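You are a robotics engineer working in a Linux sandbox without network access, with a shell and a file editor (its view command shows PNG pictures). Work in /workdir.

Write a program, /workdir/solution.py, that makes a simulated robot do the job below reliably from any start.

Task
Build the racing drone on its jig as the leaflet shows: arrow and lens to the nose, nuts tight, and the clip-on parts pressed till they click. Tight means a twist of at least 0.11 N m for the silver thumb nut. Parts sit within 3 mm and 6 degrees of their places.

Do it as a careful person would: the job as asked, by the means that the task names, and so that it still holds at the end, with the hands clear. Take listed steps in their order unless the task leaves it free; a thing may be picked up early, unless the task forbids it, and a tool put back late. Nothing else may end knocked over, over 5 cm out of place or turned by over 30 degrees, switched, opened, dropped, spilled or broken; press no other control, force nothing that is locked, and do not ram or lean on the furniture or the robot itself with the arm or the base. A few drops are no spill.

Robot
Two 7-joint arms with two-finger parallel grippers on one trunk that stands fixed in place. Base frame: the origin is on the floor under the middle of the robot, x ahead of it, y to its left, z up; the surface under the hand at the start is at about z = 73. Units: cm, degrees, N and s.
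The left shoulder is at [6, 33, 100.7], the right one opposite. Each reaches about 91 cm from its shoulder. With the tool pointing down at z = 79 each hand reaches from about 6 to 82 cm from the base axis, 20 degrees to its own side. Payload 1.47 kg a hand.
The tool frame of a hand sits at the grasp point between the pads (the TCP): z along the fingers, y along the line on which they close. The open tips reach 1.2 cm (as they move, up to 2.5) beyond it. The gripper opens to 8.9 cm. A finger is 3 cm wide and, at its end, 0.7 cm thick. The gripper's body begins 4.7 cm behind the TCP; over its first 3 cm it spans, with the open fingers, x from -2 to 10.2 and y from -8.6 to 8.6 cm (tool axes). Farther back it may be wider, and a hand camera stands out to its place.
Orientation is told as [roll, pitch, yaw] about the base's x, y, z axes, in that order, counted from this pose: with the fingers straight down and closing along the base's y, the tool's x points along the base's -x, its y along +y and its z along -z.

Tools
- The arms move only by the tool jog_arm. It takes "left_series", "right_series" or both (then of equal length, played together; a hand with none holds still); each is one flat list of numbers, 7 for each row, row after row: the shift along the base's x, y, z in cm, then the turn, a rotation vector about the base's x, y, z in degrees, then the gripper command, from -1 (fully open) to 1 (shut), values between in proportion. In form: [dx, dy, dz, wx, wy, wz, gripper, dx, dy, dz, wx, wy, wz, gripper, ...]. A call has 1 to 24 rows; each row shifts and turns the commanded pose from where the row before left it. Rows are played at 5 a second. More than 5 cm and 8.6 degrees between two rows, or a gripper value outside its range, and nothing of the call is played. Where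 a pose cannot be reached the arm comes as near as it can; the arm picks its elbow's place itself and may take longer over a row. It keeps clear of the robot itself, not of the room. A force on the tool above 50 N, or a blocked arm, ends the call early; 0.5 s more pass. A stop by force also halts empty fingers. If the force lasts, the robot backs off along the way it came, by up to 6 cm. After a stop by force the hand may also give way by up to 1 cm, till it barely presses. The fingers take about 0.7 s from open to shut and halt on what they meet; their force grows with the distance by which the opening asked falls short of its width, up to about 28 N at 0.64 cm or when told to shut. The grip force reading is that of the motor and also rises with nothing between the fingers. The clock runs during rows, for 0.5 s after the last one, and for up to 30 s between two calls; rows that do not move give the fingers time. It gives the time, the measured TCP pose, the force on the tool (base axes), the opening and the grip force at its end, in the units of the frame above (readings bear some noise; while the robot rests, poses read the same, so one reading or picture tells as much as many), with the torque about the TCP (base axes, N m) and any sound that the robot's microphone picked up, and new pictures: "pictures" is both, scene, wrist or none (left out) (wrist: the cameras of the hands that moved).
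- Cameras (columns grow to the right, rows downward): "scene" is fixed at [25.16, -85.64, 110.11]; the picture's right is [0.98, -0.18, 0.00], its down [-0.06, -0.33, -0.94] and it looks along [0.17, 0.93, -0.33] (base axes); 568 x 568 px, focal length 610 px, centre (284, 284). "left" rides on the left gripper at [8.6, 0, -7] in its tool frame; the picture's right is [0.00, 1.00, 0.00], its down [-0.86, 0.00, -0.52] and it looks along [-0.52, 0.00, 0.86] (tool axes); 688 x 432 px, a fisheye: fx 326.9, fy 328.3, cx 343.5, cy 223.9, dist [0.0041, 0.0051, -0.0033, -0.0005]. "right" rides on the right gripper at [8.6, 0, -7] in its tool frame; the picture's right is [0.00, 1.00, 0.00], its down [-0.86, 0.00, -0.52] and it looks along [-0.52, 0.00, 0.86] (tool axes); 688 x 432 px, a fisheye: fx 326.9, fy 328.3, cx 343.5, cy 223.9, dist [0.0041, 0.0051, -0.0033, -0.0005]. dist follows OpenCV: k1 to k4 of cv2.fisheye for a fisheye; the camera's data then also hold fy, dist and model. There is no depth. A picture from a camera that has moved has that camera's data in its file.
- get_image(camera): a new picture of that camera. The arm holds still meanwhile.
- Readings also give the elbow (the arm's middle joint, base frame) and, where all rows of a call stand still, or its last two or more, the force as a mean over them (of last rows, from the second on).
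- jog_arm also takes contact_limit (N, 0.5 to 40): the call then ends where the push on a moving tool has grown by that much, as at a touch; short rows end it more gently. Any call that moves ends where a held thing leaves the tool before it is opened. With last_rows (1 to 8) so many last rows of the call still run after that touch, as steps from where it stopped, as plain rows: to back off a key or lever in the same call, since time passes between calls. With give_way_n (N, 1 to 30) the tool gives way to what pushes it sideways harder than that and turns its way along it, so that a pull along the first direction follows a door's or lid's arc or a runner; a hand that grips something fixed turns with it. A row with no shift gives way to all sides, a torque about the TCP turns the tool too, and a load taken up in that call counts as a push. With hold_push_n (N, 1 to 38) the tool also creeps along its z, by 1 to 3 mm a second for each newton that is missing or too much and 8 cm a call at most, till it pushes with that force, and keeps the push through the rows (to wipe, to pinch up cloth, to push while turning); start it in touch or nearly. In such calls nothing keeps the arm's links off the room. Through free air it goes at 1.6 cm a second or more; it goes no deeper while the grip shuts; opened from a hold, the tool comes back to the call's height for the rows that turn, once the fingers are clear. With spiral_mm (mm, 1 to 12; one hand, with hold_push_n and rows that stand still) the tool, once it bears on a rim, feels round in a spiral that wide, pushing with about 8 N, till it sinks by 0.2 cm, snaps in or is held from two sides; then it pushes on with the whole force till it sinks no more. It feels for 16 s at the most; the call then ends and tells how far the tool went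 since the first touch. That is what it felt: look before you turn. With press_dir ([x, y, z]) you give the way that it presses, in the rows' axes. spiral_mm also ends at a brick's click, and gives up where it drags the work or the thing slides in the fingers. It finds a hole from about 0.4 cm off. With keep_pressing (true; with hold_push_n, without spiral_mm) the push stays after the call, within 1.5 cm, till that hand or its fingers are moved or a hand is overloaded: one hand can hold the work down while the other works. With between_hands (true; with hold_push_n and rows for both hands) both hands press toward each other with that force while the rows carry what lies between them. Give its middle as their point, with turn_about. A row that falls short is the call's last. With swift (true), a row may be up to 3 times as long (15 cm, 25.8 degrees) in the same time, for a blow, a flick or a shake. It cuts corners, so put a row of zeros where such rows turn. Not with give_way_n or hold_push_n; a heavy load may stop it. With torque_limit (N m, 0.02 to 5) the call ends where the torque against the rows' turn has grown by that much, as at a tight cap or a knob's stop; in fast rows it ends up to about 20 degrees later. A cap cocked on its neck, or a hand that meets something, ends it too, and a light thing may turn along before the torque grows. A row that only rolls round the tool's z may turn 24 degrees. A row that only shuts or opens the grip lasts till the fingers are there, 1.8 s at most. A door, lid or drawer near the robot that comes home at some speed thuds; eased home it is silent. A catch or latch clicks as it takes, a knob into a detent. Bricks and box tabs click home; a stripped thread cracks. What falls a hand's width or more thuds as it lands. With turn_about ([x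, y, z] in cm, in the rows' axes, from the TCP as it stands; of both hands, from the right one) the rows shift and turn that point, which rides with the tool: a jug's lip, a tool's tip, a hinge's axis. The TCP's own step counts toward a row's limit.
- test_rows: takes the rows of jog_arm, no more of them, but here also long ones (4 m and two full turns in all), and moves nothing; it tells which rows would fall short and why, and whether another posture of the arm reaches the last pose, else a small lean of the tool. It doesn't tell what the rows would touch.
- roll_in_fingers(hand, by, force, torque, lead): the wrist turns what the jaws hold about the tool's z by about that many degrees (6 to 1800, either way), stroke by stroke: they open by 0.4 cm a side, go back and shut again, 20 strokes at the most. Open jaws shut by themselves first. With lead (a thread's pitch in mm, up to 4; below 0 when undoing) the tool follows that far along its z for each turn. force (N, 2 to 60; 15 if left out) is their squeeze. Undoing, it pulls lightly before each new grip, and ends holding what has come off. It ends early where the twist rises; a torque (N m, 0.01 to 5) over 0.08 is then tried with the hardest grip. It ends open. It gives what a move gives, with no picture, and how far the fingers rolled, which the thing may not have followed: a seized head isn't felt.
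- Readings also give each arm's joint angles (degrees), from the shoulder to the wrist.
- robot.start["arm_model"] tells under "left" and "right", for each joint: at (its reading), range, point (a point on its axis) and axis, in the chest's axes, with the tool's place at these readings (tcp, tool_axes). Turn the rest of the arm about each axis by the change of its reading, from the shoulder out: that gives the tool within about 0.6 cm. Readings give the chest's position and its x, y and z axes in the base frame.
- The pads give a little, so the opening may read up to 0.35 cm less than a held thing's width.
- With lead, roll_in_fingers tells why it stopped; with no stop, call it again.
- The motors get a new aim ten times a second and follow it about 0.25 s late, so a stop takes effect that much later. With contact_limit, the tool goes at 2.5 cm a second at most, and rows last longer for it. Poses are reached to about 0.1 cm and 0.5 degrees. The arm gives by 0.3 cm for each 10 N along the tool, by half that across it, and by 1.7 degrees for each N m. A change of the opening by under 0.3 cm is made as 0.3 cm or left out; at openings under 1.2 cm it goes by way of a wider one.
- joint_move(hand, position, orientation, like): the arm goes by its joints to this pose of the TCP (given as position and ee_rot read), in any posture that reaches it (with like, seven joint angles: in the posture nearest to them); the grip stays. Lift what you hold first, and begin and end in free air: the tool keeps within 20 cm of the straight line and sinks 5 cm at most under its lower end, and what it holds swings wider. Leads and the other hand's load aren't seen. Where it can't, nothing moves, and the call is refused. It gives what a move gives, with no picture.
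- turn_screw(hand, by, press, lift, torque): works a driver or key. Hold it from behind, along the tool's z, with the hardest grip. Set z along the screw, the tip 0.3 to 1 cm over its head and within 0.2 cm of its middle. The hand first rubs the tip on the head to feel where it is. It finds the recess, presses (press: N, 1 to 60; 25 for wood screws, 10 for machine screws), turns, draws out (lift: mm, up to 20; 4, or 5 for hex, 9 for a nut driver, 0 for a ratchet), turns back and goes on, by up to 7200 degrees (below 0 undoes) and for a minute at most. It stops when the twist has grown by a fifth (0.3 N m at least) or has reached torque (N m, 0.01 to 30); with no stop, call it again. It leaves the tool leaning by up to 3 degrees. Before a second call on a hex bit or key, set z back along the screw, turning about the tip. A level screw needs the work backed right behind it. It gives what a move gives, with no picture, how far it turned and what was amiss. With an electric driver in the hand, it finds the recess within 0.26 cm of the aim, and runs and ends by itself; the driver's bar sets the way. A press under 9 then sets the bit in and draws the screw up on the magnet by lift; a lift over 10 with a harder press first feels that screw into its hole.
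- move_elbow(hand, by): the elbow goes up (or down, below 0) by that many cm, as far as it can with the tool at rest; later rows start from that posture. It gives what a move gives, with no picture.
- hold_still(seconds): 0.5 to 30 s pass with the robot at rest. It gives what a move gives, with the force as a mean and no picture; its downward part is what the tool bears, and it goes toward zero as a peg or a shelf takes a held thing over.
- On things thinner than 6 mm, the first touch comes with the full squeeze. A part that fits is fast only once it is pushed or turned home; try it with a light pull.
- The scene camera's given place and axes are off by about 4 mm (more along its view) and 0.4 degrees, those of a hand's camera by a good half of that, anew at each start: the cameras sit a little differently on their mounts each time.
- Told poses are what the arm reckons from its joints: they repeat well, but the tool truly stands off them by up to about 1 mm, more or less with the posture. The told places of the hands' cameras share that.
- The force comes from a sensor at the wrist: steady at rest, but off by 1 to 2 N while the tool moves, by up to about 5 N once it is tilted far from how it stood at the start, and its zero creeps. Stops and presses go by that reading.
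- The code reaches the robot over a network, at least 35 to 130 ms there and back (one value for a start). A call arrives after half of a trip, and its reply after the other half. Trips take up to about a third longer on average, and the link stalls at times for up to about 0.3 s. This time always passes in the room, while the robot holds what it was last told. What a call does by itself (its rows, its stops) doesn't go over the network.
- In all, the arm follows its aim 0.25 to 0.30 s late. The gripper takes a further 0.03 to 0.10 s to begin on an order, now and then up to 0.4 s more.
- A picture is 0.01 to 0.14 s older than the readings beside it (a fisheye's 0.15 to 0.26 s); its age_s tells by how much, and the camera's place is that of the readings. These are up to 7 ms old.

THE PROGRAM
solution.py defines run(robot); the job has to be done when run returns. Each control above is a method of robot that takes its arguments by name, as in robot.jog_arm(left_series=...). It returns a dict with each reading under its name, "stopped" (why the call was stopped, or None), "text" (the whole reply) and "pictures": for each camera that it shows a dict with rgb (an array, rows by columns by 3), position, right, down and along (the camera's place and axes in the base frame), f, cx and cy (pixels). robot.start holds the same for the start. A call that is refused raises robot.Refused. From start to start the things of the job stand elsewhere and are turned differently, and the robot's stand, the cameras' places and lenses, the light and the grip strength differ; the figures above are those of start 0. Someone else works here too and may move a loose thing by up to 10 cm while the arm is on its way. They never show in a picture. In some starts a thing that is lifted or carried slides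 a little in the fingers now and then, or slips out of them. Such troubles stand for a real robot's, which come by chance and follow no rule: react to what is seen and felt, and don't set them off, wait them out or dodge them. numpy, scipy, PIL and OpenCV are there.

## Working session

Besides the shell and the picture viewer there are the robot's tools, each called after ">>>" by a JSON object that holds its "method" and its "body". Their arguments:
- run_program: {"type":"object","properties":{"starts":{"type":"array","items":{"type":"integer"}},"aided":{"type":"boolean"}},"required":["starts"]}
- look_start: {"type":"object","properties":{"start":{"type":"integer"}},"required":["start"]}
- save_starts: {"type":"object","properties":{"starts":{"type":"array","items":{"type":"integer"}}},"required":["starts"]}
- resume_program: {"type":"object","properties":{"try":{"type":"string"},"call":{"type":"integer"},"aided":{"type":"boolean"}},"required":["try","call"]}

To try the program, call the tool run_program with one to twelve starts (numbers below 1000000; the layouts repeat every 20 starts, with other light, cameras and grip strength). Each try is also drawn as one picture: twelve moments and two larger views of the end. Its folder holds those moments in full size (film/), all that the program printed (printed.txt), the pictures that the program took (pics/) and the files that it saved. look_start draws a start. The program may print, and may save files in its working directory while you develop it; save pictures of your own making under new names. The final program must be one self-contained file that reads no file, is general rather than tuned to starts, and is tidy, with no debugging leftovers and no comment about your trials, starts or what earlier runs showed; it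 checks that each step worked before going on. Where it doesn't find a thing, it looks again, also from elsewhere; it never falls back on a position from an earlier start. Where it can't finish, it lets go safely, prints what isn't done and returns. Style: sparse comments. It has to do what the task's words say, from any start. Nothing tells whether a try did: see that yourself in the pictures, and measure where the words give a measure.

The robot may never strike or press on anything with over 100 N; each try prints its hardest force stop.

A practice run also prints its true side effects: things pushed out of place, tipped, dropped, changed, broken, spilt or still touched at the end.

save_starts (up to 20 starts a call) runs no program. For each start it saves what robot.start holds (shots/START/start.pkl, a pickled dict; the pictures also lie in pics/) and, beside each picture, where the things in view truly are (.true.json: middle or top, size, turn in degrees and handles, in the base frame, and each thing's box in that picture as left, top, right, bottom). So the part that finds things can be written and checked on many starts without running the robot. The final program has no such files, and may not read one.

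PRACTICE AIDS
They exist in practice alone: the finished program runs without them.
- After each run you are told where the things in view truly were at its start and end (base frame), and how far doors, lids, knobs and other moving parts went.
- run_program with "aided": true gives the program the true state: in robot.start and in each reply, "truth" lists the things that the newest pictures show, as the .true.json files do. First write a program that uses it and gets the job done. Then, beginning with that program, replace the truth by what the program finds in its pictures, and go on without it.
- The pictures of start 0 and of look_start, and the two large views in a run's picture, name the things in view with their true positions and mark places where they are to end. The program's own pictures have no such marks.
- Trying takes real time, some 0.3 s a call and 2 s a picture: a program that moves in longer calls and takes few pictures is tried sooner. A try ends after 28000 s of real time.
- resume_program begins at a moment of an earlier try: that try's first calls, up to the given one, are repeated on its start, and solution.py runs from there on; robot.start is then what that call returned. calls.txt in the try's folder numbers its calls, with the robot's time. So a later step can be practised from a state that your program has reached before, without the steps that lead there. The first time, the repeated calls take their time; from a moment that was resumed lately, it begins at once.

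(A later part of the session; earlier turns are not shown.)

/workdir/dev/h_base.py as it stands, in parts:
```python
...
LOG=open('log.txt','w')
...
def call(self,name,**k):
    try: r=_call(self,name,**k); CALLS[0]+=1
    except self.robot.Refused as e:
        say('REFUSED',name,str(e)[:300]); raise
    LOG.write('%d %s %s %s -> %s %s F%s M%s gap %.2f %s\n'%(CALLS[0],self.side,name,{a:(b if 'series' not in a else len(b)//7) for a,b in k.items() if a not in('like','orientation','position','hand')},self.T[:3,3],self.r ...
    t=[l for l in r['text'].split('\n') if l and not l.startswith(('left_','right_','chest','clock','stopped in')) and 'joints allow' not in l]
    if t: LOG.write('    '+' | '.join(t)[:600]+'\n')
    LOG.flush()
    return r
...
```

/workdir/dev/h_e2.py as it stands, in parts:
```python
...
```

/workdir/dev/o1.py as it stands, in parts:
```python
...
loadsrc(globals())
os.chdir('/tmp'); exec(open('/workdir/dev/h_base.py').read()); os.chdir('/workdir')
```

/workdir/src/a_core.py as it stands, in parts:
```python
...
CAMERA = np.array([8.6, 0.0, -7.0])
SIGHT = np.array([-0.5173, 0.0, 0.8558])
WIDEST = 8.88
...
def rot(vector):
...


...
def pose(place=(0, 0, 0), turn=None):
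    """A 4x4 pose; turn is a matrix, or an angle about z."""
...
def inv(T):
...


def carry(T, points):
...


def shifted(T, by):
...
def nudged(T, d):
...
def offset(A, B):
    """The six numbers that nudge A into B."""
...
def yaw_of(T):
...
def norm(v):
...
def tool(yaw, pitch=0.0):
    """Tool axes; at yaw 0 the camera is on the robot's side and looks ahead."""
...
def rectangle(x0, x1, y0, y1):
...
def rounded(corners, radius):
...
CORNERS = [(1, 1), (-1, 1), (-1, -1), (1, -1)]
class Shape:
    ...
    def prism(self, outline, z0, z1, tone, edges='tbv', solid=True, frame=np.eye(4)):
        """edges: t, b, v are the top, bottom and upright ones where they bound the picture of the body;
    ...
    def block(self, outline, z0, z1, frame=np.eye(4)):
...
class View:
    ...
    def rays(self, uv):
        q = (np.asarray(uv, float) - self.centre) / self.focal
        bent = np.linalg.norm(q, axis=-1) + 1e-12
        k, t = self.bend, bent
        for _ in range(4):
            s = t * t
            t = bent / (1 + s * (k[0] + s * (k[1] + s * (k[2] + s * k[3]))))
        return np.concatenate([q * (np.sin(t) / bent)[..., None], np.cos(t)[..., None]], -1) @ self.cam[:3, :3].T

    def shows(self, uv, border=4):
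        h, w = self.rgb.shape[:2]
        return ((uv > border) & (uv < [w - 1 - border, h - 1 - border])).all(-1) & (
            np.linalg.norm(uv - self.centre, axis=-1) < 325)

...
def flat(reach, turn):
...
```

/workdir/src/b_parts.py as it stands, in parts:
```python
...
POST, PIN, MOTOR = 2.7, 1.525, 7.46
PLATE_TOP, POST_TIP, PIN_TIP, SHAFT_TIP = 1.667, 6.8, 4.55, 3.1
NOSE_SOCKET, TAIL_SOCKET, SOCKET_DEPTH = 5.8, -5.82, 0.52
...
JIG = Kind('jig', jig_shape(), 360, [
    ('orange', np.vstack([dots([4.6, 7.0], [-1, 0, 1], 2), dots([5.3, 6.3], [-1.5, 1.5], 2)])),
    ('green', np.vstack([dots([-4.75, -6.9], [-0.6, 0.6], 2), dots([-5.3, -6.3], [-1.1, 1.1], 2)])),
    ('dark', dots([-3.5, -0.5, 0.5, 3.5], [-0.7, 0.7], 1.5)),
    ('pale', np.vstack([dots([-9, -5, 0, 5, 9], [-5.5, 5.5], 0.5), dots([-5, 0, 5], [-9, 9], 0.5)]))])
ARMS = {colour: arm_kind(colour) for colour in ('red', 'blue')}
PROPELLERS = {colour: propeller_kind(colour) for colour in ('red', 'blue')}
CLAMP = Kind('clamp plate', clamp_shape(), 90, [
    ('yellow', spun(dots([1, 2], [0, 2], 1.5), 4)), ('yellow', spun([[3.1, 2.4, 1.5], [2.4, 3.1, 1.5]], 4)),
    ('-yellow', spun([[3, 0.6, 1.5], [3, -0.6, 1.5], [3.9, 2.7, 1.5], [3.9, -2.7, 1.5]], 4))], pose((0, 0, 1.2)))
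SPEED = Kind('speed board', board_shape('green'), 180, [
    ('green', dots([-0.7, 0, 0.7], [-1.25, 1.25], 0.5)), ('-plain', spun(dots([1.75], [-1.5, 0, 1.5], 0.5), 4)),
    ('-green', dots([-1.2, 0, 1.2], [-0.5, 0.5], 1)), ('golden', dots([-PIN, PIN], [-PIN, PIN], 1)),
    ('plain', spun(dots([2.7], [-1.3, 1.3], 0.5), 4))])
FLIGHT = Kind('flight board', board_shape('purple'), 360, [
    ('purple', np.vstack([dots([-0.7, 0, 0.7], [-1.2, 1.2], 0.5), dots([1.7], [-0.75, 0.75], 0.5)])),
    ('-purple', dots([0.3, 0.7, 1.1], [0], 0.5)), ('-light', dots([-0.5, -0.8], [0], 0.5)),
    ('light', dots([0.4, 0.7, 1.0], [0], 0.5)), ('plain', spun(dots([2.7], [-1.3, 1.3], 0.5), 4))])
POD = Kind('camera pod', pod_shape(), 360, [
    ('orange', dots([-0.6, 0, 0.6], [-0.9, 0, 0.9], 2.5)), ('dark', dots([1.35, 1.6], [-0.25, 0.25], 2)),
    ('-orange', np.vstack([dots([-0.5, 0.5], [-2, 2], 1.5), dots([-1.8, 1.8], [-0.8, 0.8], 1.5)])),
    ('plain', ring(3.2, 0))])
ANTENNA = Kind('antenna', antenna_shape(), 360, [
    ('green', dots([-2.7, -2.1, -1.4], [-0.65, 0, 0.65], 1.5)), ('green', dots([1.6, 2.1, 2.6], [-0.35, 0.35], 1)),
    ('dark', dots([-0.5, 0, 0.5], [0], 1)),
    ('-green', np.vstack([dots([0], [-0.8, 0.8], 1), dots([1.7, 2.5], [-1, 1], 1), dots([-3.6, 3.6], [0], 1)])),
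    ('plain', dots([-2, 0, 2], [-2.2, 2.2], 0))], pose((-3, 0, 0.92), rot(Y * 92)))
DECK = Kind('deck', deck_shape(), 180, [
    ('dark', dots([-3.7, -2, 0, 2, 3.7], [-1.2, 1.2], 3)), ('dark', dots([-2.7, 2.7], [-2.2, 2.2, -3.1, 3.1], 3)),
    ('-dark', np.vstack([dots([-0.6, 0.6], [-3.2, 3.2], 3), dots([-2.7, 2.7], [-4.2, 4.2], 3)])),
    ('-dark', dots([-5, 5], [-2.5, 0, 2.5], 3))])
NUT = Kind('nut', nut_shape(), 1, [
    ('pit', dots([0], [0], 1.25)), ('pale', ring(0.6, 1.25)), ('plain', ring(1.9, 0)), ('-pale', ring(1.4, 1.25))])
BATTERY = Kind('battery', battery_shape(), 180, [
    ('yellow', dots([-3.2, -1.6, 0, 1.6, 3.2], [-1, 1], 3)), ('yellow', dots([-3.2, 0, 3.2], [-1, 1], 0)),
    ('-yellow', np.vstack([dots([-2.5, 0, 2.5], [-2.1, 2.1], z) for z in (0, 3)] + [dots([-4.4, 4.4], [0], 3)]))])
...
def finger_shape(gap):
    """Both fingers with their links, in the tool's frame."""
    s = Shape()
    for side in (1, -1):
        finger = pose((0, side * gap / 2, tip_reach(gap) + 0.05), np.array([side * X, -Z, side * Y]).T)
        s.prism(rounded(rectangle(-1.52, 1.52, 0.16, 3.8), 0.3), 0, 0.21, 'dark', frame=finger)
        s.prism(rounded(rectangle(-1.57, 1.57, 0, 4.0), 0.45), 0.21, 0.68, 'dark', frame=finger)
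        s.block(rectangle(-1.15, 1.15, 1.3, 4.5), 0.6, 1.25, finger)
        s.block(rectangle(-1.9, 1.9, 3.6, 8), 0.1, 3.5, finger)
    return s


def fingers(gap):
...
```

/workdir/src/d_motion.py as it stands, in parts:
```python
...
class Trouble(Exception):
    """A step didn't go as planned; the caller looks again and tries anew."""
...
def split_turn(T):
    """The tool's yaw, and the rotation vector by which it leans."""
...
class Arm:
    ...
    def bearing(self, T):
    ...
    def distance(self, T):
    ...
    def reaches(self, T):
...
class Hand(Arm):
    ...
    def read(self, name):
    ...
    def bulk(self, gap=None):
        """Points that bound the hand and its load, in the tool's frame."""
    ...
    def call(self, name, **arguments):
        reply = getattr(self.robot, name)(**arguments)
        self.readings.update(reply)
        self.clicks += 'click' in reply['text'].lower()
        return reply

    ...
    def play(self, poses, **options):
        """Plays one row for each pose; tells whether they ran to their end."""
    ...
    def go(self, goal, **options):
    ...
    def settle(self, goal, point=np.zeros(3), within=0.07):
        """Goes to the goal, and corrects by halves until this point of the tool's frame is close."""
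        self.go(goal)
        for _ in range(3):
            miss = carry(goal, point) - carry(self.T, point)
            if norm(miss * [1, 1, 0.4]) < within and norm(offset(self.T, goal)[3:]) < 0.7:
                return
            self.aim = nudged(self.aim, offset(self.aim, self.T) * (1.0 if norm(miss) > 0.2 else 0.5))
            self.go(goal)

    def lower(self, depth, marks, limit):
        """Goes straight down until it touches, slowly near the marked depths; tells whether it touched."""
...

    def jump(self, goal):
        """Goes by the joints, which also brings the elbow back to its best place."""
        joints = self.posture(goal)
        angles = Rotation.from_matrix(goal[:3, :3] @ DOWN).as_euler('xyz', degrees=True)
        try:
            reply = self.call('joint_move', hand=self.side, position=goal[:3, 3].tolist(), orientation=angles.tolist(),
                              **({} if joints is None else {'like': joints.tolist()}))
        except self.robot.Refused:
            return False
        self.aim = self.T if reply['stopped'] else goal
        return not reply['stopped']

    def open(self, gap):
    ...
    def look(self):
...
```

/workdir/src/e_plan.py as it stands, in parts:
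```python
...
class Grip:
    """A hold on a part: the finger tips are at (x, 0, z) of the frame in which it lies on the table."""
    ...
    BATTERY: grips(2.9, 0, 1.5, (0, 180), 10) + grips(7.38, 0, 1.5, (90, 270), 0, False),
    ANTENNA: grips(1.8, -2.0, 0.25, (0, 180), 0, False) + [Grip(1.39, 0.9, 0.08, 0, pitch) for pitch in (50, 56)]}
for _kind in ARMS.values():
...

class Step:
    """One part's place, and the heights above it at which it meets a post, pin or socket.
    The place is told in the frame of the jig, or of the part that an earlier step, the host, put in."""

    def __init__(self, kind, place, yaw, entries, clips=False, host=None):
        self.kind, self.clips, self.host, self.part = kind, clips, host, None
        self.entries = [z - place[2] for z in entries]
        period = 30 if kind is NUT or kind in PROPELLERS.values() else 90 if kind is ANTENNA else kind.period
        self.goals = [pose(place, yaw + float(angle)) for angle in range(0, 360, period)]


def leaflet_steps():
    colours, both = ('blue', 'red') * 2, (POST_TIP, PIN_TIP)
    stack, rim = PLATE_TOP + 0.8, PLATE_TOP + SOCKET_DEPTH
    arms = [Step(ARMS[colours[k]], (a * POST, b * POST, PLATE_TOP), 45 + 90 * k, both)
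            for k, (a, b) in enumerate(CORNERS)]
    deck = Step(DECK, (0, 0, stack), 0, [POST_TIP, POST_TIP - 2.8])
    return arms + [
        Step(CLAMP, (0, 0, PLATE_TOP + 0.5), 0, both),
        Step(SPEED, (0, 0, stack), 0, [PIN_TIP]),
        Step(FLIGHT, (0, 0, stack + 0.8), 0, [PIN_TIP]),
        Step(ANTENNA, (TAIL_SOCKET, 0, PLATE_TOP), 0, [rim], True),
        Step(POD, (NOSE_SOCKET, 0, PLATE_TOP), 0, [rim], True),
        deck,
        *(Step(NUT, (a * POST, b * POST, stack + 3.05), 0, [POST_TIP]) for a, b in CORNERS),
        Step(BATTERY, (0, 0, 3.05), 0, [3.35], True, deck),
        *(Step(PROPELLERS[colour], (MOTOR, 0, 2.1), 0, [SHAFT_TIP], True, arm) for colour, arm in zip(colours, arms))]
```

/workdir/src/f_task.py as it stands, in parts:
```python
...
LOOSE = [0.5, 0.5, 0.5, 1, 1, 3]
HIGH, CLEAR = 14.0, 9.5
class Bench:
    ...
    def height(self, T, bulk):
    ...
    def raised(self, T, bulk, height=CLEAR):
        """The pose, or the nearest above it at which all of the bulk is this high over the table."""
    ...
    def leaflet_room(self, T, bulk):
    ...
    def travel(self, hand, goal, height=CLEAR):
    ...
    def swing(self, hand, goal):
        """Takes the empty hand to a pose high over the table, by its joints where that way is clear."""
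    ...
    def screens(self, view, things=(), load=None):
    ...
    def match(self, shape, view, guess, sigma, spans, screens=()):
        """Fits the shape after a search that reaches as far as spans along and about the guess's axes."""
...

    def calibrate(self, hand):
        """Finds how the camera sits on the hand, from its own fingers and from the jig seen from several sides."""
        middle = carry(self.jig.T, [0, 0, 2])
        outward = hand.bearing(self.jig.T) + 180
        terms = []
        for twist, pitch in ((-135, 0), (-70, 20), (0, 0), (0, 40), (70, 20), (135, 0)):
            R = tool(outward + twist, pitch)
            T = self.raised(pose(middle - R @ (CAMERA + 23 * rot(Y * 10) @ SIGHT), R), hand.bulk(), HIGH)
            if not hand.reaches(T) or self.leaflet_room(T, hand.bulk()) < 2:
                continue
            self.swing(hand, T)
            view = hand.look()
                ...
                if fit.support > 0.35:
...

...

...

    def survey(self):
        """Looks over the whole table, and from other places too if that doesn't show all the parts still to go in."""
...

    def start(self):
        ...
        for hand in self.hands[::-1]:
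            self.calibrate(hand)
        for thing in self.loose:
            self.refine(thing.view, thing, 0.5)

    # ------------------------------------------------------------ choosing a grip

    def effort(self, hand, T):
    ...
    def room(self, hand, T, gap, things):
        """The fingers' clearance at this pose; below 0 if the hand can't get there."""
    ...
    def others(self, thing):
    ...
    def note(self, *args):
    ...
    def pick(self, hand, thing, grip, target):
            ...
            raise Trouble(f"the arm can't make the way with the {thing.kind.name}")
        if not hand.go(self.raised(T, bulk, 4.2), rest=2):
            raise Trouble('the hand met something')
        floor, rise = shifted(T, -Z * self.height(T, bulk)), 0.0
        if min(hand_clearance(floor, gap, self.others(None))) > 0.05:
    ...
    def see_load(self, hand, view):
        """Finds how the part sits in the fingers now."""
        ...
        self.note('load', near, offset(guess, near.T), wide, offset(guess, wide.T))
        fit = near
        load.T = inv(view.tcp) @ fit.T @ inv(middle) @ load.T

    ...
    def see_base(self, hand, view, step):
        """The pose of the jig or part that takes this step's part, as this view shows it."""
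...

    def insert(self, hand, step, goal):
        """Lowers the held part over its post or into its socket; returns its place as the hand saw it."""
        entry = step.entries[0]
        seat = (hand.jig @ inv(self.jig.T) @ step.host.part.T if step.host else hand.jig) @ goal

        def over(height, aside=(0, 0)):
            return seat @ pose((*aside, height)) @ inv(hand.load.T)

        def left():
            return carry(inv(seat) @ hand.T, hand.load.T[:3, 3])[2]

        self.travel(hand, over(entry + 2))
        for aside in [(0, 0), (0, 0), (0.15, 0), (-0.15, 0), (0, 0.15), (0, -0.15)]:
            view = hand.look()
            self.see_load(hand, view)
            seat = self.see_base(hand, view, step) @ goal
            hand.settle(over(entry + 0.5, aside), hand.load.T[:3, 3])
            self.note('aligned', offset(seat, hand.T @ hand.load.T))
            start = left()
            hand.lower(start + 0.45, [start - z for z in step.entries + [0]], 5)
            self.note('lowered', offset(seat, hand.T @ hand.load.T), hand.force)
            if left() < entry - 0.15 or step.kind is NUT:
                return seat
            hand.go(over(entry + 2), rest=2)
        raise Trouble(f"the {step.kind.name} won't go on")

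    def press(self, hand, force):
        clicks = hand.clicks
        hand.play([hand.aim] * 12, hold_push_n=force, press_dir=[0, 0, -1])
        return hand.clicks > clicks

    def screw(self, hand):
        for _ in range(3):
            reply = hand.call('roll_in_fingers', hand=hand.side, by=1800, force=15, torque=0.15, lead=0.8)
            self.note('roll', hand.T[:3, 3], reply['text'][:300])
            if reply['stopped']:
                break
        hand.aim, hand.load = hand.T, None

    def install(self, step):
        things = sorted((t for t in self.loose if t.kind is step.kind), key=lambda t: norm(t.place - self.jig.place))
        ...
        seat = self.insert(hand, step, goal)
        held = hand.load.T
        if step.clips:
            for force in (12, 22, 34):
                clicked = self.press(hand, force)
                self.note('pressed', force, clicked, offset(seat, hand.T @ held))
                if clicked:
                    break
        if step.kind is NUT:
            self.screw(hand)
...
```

View /tmp/v.png

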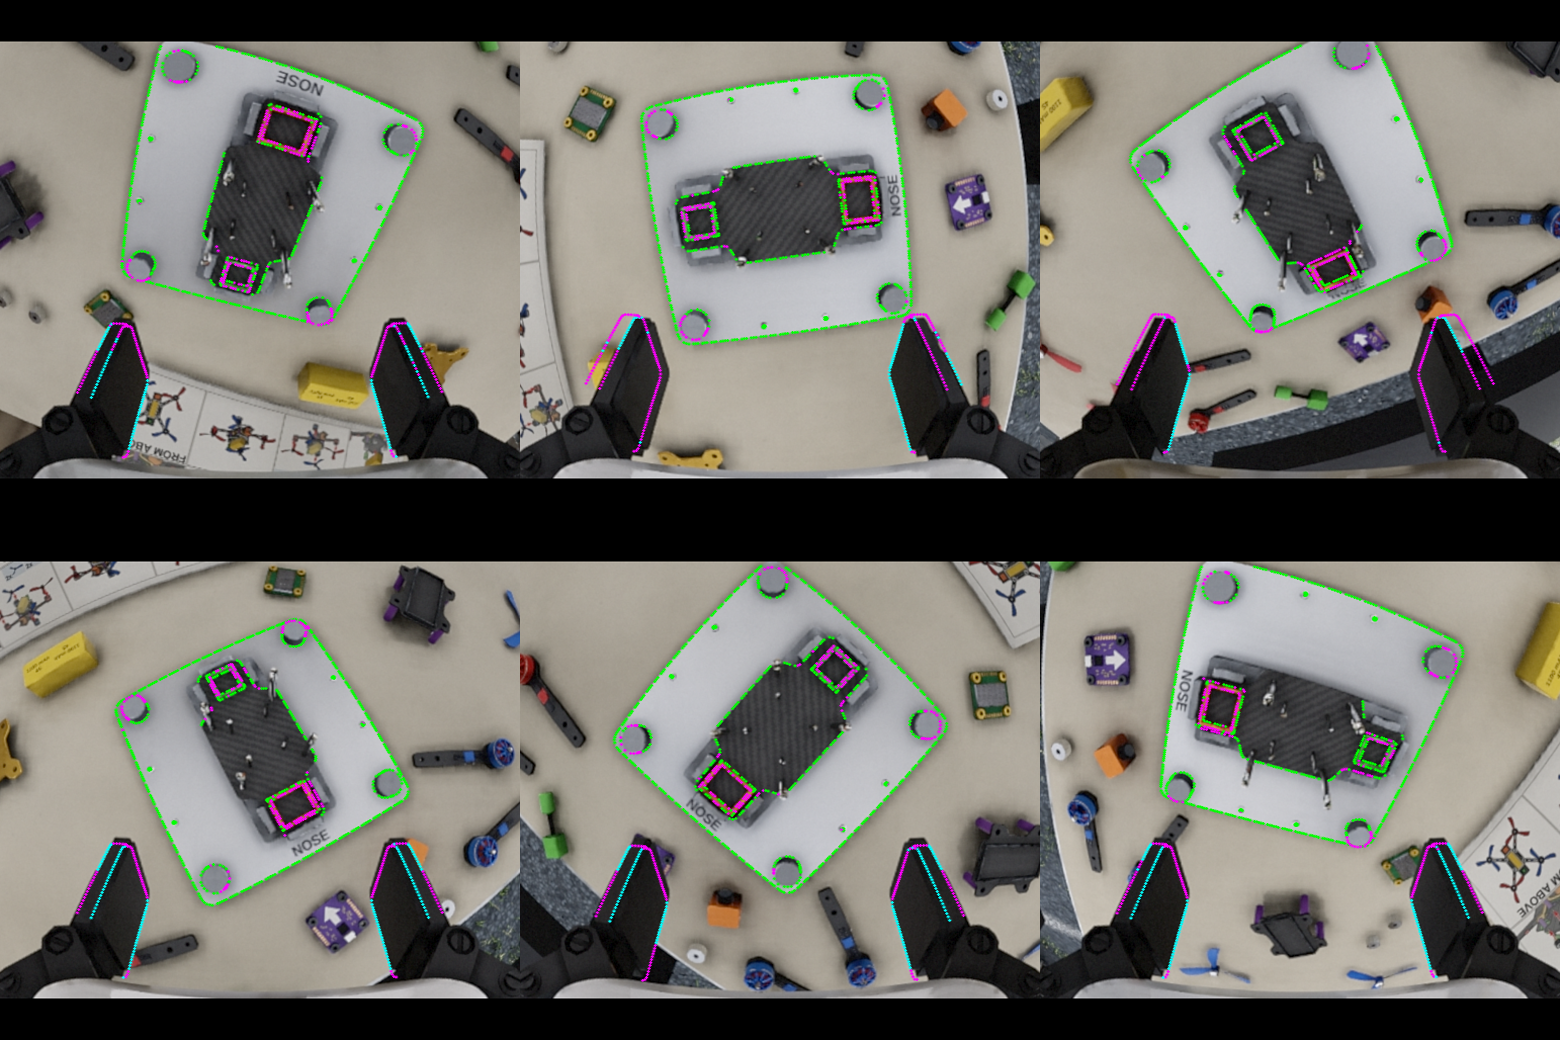

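```bash
cd /workdir; python - <<'E'
p='src/f_task.py'; s=open(p).read()
a=s.index('    def calibrate(self'); b=s.index('    def survey(self')
s=s[:a]+'''    def feel_table(self, hand):
        """The table's height beside the jig, as this arm reckons it."""
        space = self.table.space(self.others(None))
        places = np.dstack([self.table.xy, np.full(space.shape, self.level)])[::4, ::4][space[::4, ::4] > 3]
        hand.order, bulk = 1.5, hand.bulk(1.5)
        tried = []
        for place in sorted(places, key=lambda p: norm(p - self.jig.place) + 0.3 * hand.distance(pose(p))):
            T = self.raised(pose(place, tool(hand.bearing(pose(place)) + 180)), bulk, 0)
            if any(norm(place - p) < 6 for p in tried) or self.room(hand, T, 1.5, self.others(None)) < 1:
                continue
            self.swing(hand, self.raised(T, bulk, HIGH))
            hand.go(shifted(T, Z * 4.5))
            touched = hand.lower(6, [4, 4.5, 5, 5.5], 3)
            level = self.level + self.height(hand.T, hand.bulk())
            hand.go(self.raised(T, bulk, HIGH))
            tried.append(place)
            if (touched and level < self.level + 0.3) or len(tried) > 2:
                return level
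        return self.level

    def calibrate(self, hand):
        """Finds how the camera sits on the hand, from the jig seen from several sides and from its own fingers."""
        jig = pose([*self.jig.place[:2], self.feel_table(hand)], yaw_of(self.jig.T))
        hand.open(WIDEST)
        views = []
        for twist, pitch in ((-135, 0), (-70, 20), (0, 0), (0, 40), (70, 20), (135, 0)):
            R = tool(hand.bearing(jig) + 180 + twist, pitch)
            T = pose(carry(jig, [0, 0, 2]) - R @ (CAMERA + 23 * rot(Y * 10) @ SIGHT), R)
            T = self.raised(T, hand.bulk(), HIGH)
            if hand.reaches(T) and self.leaflet_room(T, hand.bulk()) > 2:
                self.swing(hand, T)
                views.append(hand.look())
        hand.jig, told = jig, hand.mount
        for reach in (0.8, 0.2):
            fits = [(v, self.match(JIG.shape, v, hand.jig, LOOSE, flat(reach, 2), self.screens(v)), None, [0.04, 0.06])
                    for v in views]
            fits += [(v, self.match(fingers(v.gap), v, v.tcp, [0.1] * 3 + [0.3] * 3, flat(0.15, 0)), v.tcp, [0.07, 0.2])
                     for v in views if reach < 0.5]
            terms = [(v.tcp @ told, inv(v.cam) @ fit.T, known,
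                      np.linalg.inv(np.linalg.cholesky(fit.cov + np.diag(np.repeat(noise, 3) ** 2))))
                     for v, fit, known, noise in fits if fit.support > 0.45]

            def misses(x):
                return np.hstack([weight @ offset(nudged(cam, x[:6]) @ seen, nudged(jig, x[6:]) if at is None else at)
                                  for cam, seen, at, weight in terms] + [x / ([0.3] * 6 + [1, 1, 0.02, 0.03, 0.03, 2])])

            x = least_squares(misses, np.zeros(12), loss='soft_l1', diff_step=1e-4).x
            hand.mount, hand.jig = nudged(told, x[:6]), nudged(jig, x[6:] * [1, 1, 1, 0, 0, 1])
            self.note('cal', hand.side, len(terms), x[:6], hand.jig[:3, 3], jig[2, 3].round(2), np.sqrt(np.mean(misses(x) ** 2)).round(2))

'''+s[b:]
s=s.replace('''            self.calibrate(hand)
        for thing in self.loose:
''','''            self.calibrate(hand)
        self.jig.T = nudged(self.hands[0].jig, offset(self.hands[0].jig, self.hands[1].jig) / 2)
        self.level = self.table.level = self.jig.T[2, 3]
        for thing in self.loose:
            thing.T = shifted(thing.T, Z * (self.level - thing.place[2]))
''')
s=s.replace('''        if not hand.go(self.raised(T, bulk, 4.2), rest=2):
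            raise Trouble('the hand met something')
''','''        if not hand.settle(self.raised(T, bulk, 4.2), within=0.1):
            raise Trouble('the hand met something')
''')
s=s.replace("        fit = near\n","        fit = wide if wide.support > near.support + 0.1 else near\n")
a=s.index('    def insert(self'); b=s.index('    def install(self')
s=s[:a]+'''    def insert(self, hand, step, goal):
        """Lowers the held part over its post or into its socket and makes it fast; returns its place as seen."""
        entry = step.entries[0]
        seat = (hand.jig @ inv(self.jig.T) @ step.host.part.T if step.host else hand.jig) @ goal

        def over(height):
            return seat @ pose((0, 0, height)) @ inv(hand.load.T)

        def left():
            return carry(inv(seat) @ hand.T, hand.load.T[:3, 3])[2]

        hover = entry + max(2.0, norm(split_turn(over(0))[1]) / 6)
        self.travel(hand, over(hover))
        for attempt in range(4):
            view = hand.look()
            self.see_load(hand, view)
            seat = self.see_base(hand, view, step) @ goal
            hand.settle(over(entry + 0.5), hand.load.T[:3, 3])
            self.note('aligned', offset(seat, hand.T @ hand.load.T))
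            clicks, start = hand.clicks, left()
            hand.lower(start + 0.45, [start - z for z in step.entries + [step.stop]], 5)
            self.note('lowered', offset(seat, hand.T @ hand.load.T), hand.force)
            if left() > step.stop + 0.15 and (attempt or left() < entry - 0.2):
                hand.press(10, spiral_mm=3)
                self.note('felt', offset(seat, hand.T @ hand.load.T), hand.force)
                if step.stop + 0.15 < left() < entry - 0.2:
                    hand.lower(left() + 0.45, [left() - step.stop], 8)
            if left() < step.stop + 0.2:
                for force in (15, 24, 33) if step.clips else ():
                    if hand.clicks == clicks:
                        hand.press(force)
                        self.note('pressed', force, hand.clicks - clicks, offset(seat, hand.T @ hand.load.T))
                if not step.clips or hand.clicks > clicks:
                    return seat
            hand.go(shifted(hand.aim, Z * (entry + 0.6 - left())))
            hand.go(over(hover), rest=2)
        raise Trouble(f"the {step.kind.name} won't go on")

    def screw(self, hand):
        hand.load, rolled = None, 0.0
        for _ in range(6):
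            reply = hand.call('roll_in_fingers', hand=hand.side, by=1800, force=15, torque=0.16, lead=0.8)
            hand.aim = hand.T
            rolled += reply.get('fingers rolled', 0)
            if reply['stopped']:
                break
        self.note('rolled', rolled)

'''+s[b:]
s=s.replace('''        held = hand.load.T
        if step.clips:
            for force in (12, 22, 34):
                clicked = self.press(hand, force)
                self.note('pressed', force, clicked, offset(seat, hand.T @ held))
                if clicked:
                    break
''','')
open(p,'w').write(s)

p='src/d_motion.py'; s=open(p).read()
s=s.replace("self.clicks += 'click' in reply['text'].lower()","self.clicks += any(sound in str(reply.get('heard')) for sound in ('snap', 'click'))")
s=s.replace('''        self.go(goal)
        for _ in range(3):
            miss = carry(goal, point) - carry(self.T, point)
            if norm(miss * [1, 1, 0.4]) < within and norm(offset(self.T, goal)[3:]) < 0.7:
                return
            self.aim = nudged(self.aim, offset(self.aim, self.T) * (1.0 if norm(miss) > 0.2 else 0.5))
            self.go(goal)
''','''        for _ in range(4):
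            if not self.go(goal, rest=2):
                return False
            miss = carry(goal, point) - carry(self.T, point)
            if norm(miss * [1, 1, 0.4]) < within and norm(offset(self.T, goal)[3:]) < 0.7:
                return True
            self.aim = nudged(self.aim, offset(self.aim, self.T) * (0.8 if norm(miss) > 0.2 else 0.5))
        return self.go(goal)
''')
s=s.replace('''    def jump(self''','''    def press(self, force, **options):
        self.play([self.aim] * 12, hold_push_n=force, press_dir=[0, 0, -1], **options)
        if options:
            self.aim = self.T

    def jump(self''')
open(p,'w').write(s)

p='src/e_plan.py'; s=open(p).read()
a=s.index('class Step')
s=s[:a]+'''class Step:
    """One part's place, told in the frame of the jig or of the part that an earlier step, the host, put in.
    Above that place the part meets posts, pins or a rim at the entries, and a clip or thread at stop."""

    def __init__(self, kind, place, yaw, entries, stop=0.0, clips=False, host=None):
        self.kind, self.stop, self.clips, self.host, self.part = kind, stop, clips, host, None
        self.entries = [z - place[2] for z in entries]
        period = 30 if kind is NUT or kind in PROPELLERS.values() else 90 if kind is ANTENNA else kind.period
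        self.goals = [pose(place, yaw + float(angle)) for angle in range(0, 360, period)]


def leaflet_steps():
    colours, both = ('blue', 'red') * 2, (POST_TIP, PIN_TIP)
    stack, rim = PLATE_TOP + 0.9, PLATE_TOP + SOCKET_DEPTH
    arms = [Step(ARMS[colours[k]], (a * POST, b * POST, PLATE_TOP + 0.03), 45 + 90 * k, both)
            for k, (a, b) in enumerate(CORNERS)]
    deck = Step(DECK, (0, 0, stack), 0, [POST_TIP, POST_TIP - 2.8])
    return arms + [
        Step(CLAMP, (0, 0, stack - 0.3), 0, both),
        Step(SPEED, (0, 0, stack), 0, [PIN_TIP]),
        Step(FLIGHT, (0, 0, stack + 0.8), 0, [PIN_TIP]),
        Step(ANTENNA, (TAIL_SOCKET, 0, PLATE_TOP + 0.03), 0, [rim], 0.17, True),
        Step(POD, (NOSE_SOCKET, 0, PLATE_TOP + 0.03), 0, [rim], 0.15, True),
        deck,
        *(Step(NUT, (a * POST, b * POST, stack + 3.05), 0, [POST_TIP], 0.52) for a, b in CORNERS),
        Step(BATTERY, (0, 0, 3.05), 0, [3.45], 0.18, True, deck),
        *(Step(PROPELLERS[colour], (MOTOR, 0, 2.1), 0, [SHAFT_TIP], 0.2, True, arm)
          for colour, arm in zip(colours, arms))]
'''
s=s.replace("Grip(1.39, 0.9, 0.08, 0, pitch)","Grip(1.45, 0.9, 0.2, 0, pitch)")
open(p,'w').write(s)
p='src/b_parts.py'; s=open(p).read()
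s=s.replace('''        s.prism(rounded(rectangle(-1.57, 1.57, 0, 4.0), 0.45), 0.21, 0.68, 'dark', frame=finger)
''','''        s.prism(rounded(rectangle(-1.57, 1.57, 0, 4.0), 0.45), 0.21, 0.68, 'dark', solid=False, frame=finger)
        s.block(rectangle(-1.55, 1.55, 0, 4.0), 0.21, 0.68, finger)
''')
open(p,'w').write(s)
p='dev/h_base.py'; s=open(p).read()
s=s.replace("    if t: LOG","    if name=='roll_in_fingers' or 'heard' in r['text']: t.append(str({k:v for k,v in r.items() if not k.startswith(('left','right','chest','text','pic'))}))\n    if t: LOG")
open(p,'w').write(s)
E
cat > dev/h_e3.py <<'E'
_screw=Bench.screw
def screw(self,hand):
    _screw(self,hand)
    if sum(t.kind is NUT for t in self.built)==0 and STRIP:
        for tq in (.16,.2,.25,.3,.36,.45):
            r=hand.call('roll_in_fingers', hand=hand.side, by=90, force=15, torque=tq, lead=0.8); hand.aim=hand.T
Bench.screw=screw
STRIP=True
E
python dev/build.py h_base.py h_e2.py h_e3.py
```

```text
1667 lines
```

>>> {"method": "run_program", "body": {"starts": [1,2,3,4]}}

```text
start 1: the program ran to its end; ended at 445 s after 230 calls; force stops 0; side effects: quad antenna is still touched; picture: runs/017_start1/film.png
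truly, at the start (base frame, cm): red motor arm middle [34.8, 28.9, 74.5], turned 99.0 degrees; blue motor arm middle [35.6, -9.8, 74.5], turned 92.0 degrees; red motor arm middle [42.1, 25.8, 74.5], turned 84.0 degrees; blue motor arm middle [43.8, -9.0, 74.5], turned -113.0 degrees; gold clamp plate middle [65.4, 32.6, 74.3], turned -87.0 degrees; green speed board middle [68.4, -3.1, 73.4], turned 52.0 degrees; purple flight board middle [37.4, 9.1, 73.4], turned 101.0 degrees; drone top deck middle [59.5, -14.5, 74.7], turned -142.0 degrees; orange camera pod middle [39.8, 1.8, 74.3], turned 127.0 degrees; green antenna mount middle [33.3, 18.5, 73.9], turned 46.0 degrees; silver thumb nut middle [71.6, -11.7, 73.6], turned 2.0 degrees; silver thumb nut middle [71.1, -16.4, 73.6], turned -46.0 degrees; silver thumb nut middle [33.1, 0.1, 73.6], turned -145.0 degrees; silver thumb nut middle [40.7, -20.4, 73.6], turned 3.0 degrees; yellow clip-in battery middle [70.4, 21.5, 74.6], turned 177.0 degrees; red quick-release propeller middle [38.6, 44.5, 73.8], turned -69.0 degrees
truly, at the end (base frame, cm): red motor arm middle [48.6, 13.0, 76.2], turned 134.0 degrees; blue motor arm middle [58.5, 12.9, 76.2], turned 45.0 degrees; red motor arm middle [58.5, 3.0, 76.2], turned -44.0 degrees; blue motor arm middle [48.5, 3.0, 76.2], turned -135.0 degrees; gold clamp plate middle [53.4, 7.9, 75.4], turned -90.0 degrees; green speed board middle [53.5, 8.0, 76.0], turned 90.0 degrees; purple flight board middle [53.5, 8.0, 76.8], turned -90.0 degrees; drone top deck middle [59.5, -14.5, 74.7], turned -142.0 degrees; orange camera pod middle [39.8, 1.8, 74.3], turned 127.0 degrees; green antenna mount middle [59.3, 7.9, 84.9], turned -79.0 degrees; silver thumb nut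 middle [71.6, -11.7, 73.6], turned 2.0 degrees; silver thumb nut middle [71.1, -16.4, 73.6], turned -46.0 degrees; silver thumb nut middle [33.1, 0.1, 73.6], turned -145.0 degrees; silver thumb nut middle [40.7, -20.4, 73.6], turned 3.0 degrees; yellow clip-in battery middle [70.4, 21.5, 74.6], turned 177.0 degrees; red quick-release propeller middle [38.6, 44.5, 73.8], turned -69.0 degrees
Traceback (most recent call last):
  File "solution.py", line 1647, in run
    try: b.install(step)
         ~~~~~~~~~^^^^^^
  File "solution.py", line 1568, in install
    seat = self.insert(hand, step, goal)
  File "solution.py", line 1542, in insert
    raise Trouble(f"the {step.kind.name} won't go on")
<run_path>.Trouble: the antenna won't go on

real 287.5242693424225

start 2: the program ran to its end; ended at 1554 s after 517 calls; force stops 0; side effects: quad prop0 is still touched; picture: runs/017_start2/film.png
truly, at the start (base frame, cm): red motor arm middle [26.4, 17.0, 74.5], turned -64.0 degrees; blue motor arm middle [25.1, -20.7, 74.5], turned -79.0 degrees; red motor arm middle [28.5, 33.2, 74.5], turned 87.0 degrees; blue motor arm middle [34.3, -15.5, 74.5], turned -92.0 degrees; gold clamp plate middle [52.1, 26.6, 74.3], turned -68.0 degrees; green speed board middle [41.4, 29.9, 73.4], turned -108.0 degrees; purple flight board middle [35.3, 19.0, 73.4], turned -32.0 degrees; drone top deck middle [45.8, -14.9, 74.7], turned 89.0 degrees; orange camera pod middle [34.4, 36.6, 74.3], turned -15.0 degrees; green antenna mount middle [25.9, -4.1, 73.9], turned -138.0 degrees; silver thumb nut middle [35.2, -25.0, 73.6], turned -179.0 degrees; silver thumb nut middle [47.7, 15.4, 73.6], turned 157.0 degrees; silver thumb nut middle [25.4, -11.3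, 73.6], turned 163.0 degrees; silver thumb nut middle [61.1, -7.8, 73.6], turned -17.0 degrees; yellow clip-in battery middle [60.4, 11.5, 74.6], turned 9.0 degrees; red quick-release propeller middle [35.6, 51.6, 73.8], turned 106.0 degrees
truly, at the end (base frame, cm): red motor arm middle [48.4, -1.9, 76.2], turned -45.0 degrees; blue motor arm middle [48.4, 8.1, 76.2], turned 45.0 degrees; red motor arm middle [38.5, 8.0, 76.2], turned 135.0 degrees; blue motor arm middle [38.5, -2.0, 76.2], turned -134.0 degrees; gold clamp plate middle [43.5, 3.0, 75.4], turned -90.0 degrees; green speed board middle [43.5, 3.0, 76.0], turned -90.0 degrees; purple flight board middle [43.5, 3.0, 76.8], turned -90.0 degrees; drone top deck middle [43.5, 3.1, 77.3], turned 90.0 degrees; orange camera pod middle [37.1, 3.0, 76.1], turned -90.0 degrees; green antenna mount middle [49.3, 3.0, 77.7], turned -89.0 degrees; silver thumb nut middle [40.8, 5.8, 79.3], turned 179.0 degrees; silver thumb nut middle [40.8, 0.4, 79.3], turned 72.0 degrees; silver thumb nut middle [46.2, 5.7, 79.3], turned 165.0 degrees; silver thumb nut middle [46.2, 0.3, 79.3], turned -78.0 degrees; yellow clip-in battery middle [43.5, 3.1, 80.3], turned 90.0 degrees; red quick-release propeller middle [36.2, 10.0, 80.5], turned 26.0 degrees
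Traceback (most recent call last):
  File "solution.py", line 1647, in run
    try: b.install(step)
         ~~~~~~~~~^^^^^^
  File "solution.py", line 1568, in install
    seat = self.insert(hand, step, goal)
  File "solution.py", line 1542, in insert
    raise Trouble(f"the {step.kind.name} won't go on")
<run_path>.Trouble: the red propeller won't go on

real 1369.358329296112

start 3: the program ran to its end; ended at 1330 s after 402 calls; force stops 0; side effects: quad battery is still touched; picture: runs/017_start3/film.png
truly, at the start (base frame, cm): red motor arm middle [25.5, 0.2, 74.5], turned 89.0 degrees; blue motor arm middle [26.1, -19.0, 74.5], turned -82.0 degrees; red motor arm middle [35.0, 13.9, 74.5], turned 46.0 degrees; blue motor arm middle [34.2, -25.9, 74.5], turned -102.0 degrees; gold clamp plate middle [53.9, 19.5, 74.3], turned -91.0 degrees; green speed board middle [32.0, 26.1, 73.4], turned -60.0 degrees; purple flight board middle [66.2, 15.6, 73.4], turned -150.0 degrees; drone top deck middle [49.2, -27.2, 74.7], turned -25.0 degrees; orange camera pod middle [60.4, 3.4, 74.3], turned -82.0 degrees; green antenna mount middle [46.5, 15.2, 73.9], turned -74.0 degrees; silver thumb nut middle [57.7, -15.0, 73.6], turned 10.0 degrees; silver thumb nut middle [30.7, 2.0, 73.6], turned -157.0 degrees; silver thumb nut middle [48.9, -52.0, 73.6], turned 132.0 degrees; silver thumb nut middle [37.8, -15.3, 73.6], turned -128.0 degrees; yellow clip-in battery middle [46.9, -16.9, 74.6], turned -88.0 degrees; red quick-release propeller middle [36.5, 41.8, 73.8], turned 161.0 degrees
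truly, at the end (base frame, cm): red motor arm middle [48.5, -7.0, 76.2], turned -44.0 degrees; blue motor arm middle [48.5, 2.9, 76.2], turned 44.0 degrees; red motor arm middle [38.5, 2.8, 76.2], turned 136.0 degrees; blue motor arm middle [38.7, -7.0, 76.2], turned -133.0 degrees; gold clamp plate middle [43.6, -2.0, 75.4], turned -90.0 degrees; green speed board middle [43.5, -2.1, 76.0], turned -90.0 degrees; purple flight board middle [43.5, -2.1, 76.8], turned -90.0 degrees; drone top deck middle [43.5, -2.0, 77.3], turned -90.0 degrees; orange camera pod middle [37.2, -2.0, 76.1], turned -90.0 degrees; green antenna mount middle [49.3, -2.0, 77.7], turned -90.0 degrees; silver thumb nut middle [46.2, 0.7, 79.3], turned 10.0 degrees; silver thumb nut middle [40.8, -4.7, 79.3], turned 151.0 degrees; silver thumb nut middle [40.8, 0.7, 79.3], turned 153.0 degrees; silver thumb nut middle [46.2, -4.7, 79.3], turned -159.0 degrees; yellow clip-in battery middle [43.6, -2.1, 82.4], turned -89.0 degrees; red quick-release propeller middle [36.5, 41.8, 73.8], turned 161.0 degrees
Traceback (most recent call last):
  File "solution.py", line 1647, in run
    try: b.install(step)
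         ~~~~~~~~~^^^^^^
  File "solution.py", line 1568, in install
    seat = self.insert(hand, step, goal)
  File "solution.py", line 1542, in insert
    raise Trouble(f"the {step.kind.name} won't go on")
<run_path>.Trouble: the battery won't go on

real 1171.6544110774994

start 4: the program ran to its end; ended at 1541 s after 505 calls; force stops 0; side effects: none; picture: runs/017_start4/film.png
truly, at the start (base frame, cm): red motor arm middle [33.4, 34.6, 74.5], turned 82.0 degrees; blue motor arm middle [29.7, -14.0, 74.5], turned -75.0 degrees; red motor arm middle [38.7, 33.8, 74.5], turned 90.0 degrees; blue motor arm middle [41.3, -5.7, 74.5], turned -104.0 degrees; gold clamp plate middle [56.8, 37.3, 74.3], turned -123.0 degrees; green speed board middle [50.9, 28.0, 73.4], turned 147.0 degrees; purple flight board middle [30.8, 16.6, 73.4], turned -49.0 degrees; drone top deck middle [55.5, -14.0, 74.7], turned 15.0 degrees; orange camera pod middle [30.6, 2.0, 74.3], turned -25.0 degrees; green antenna mount middle [43.7, 29.4, 73.9], turned -101.0 degrees; silver thumb nut middle [65.2, 17.7, 73.6], turned 18.0 degrees; silver thumb nut middle [54.4, -0.6, 73.6], turned -112.0 degrees; silver thumb nut middle [58.8, -4.5, 73.6], turned 140.0 degrees; silver thumb nut middle [68.1, -17.3, 73.6], turned -88.0 degrees; yellow clip-in battery middle [67.9, 26.3, 74.6], turned 173.0 degrees; red quick-release propeller middle [36.6, 50.1, 73.8], turned 19.0 degrees
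truly, at the end (base frame, cm): red motor arm middle [43.4, 17.9, 76.2], turned 136.0 degrees; blue motor arm middle [53.3, 18.1, 76.2], turned 47.0 degrees; red motor arm middle [53.5, 8.0, 76.2], turned -44.0 degrees; blue motor arm middle [43.5, 7.9, 76.2], turned -134.0 degrees; gold clamp plate middle [48.4, 13.0, 75.4], turned -180.0 degrees; green speed board middle [48.5, 13.0, 76.0], turned 90.0 degrees; purple flight board middle [48.5, 13.0, 76.8], turned -90.0 degrees; drone top deck middle [48.4, 13.0, 77.3], turned 90.0 degrees; orange camera pod middle [42.2, 13.0, 76.1], turned -90.0 degrees; green antenna mount middle [54.3, 13.0, 77.7], turned -89.0 degrees; silver thumb nut middle [45.8, 10.3, 79.3], turned -167.0 degrees; silver thumb nut middle [51.2, 15.7, 79.3], turned 115.0 degrees; silver thumb nut middle [45.8, 15.7, 79.3], turned -89.0 degrees; yellow clip-in battery middle [48.4, 13.0, 80.3], turned 91.0 degrees; red quick-release propeller middle [56.1, 4.0, 77.9], turned -36.0 degrees; blue quick-release propeller middle [56.6, 22.1, 77.9], turned 115.0 degrees
real 1457.5682961940765
```

```bash
cd /workdir && ls && ls runs | tail -20 && wc -l src/*.py dev/h_*.py
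```

```text
__pycache__
dev
pics
runs
shots
solution.py
src
start0
view
007_start5
007_start6
007_start8
007_start9
008_start0
008_start8
008_start9
009_start0
010_start0
011_start0
012_start0
013_start0
014_start0
015_start0
016_start0
016_start1
017_start1
017_start2
017_start3
017_start4
  400 src/a_core.py
  218 src/b_parts.py
  222 src/c_sight.py
  204 src/d_motion.py
   75 src/e_plan.py
  460 src/f_task.py
   53 dev/h_base.py
   20 dev/h_cal.py
   33 dev/h_e1.py
   20 dev/h_e2.py
    8 dev/h_e3.py
    4 dev/h_t.py
 1717 total
```

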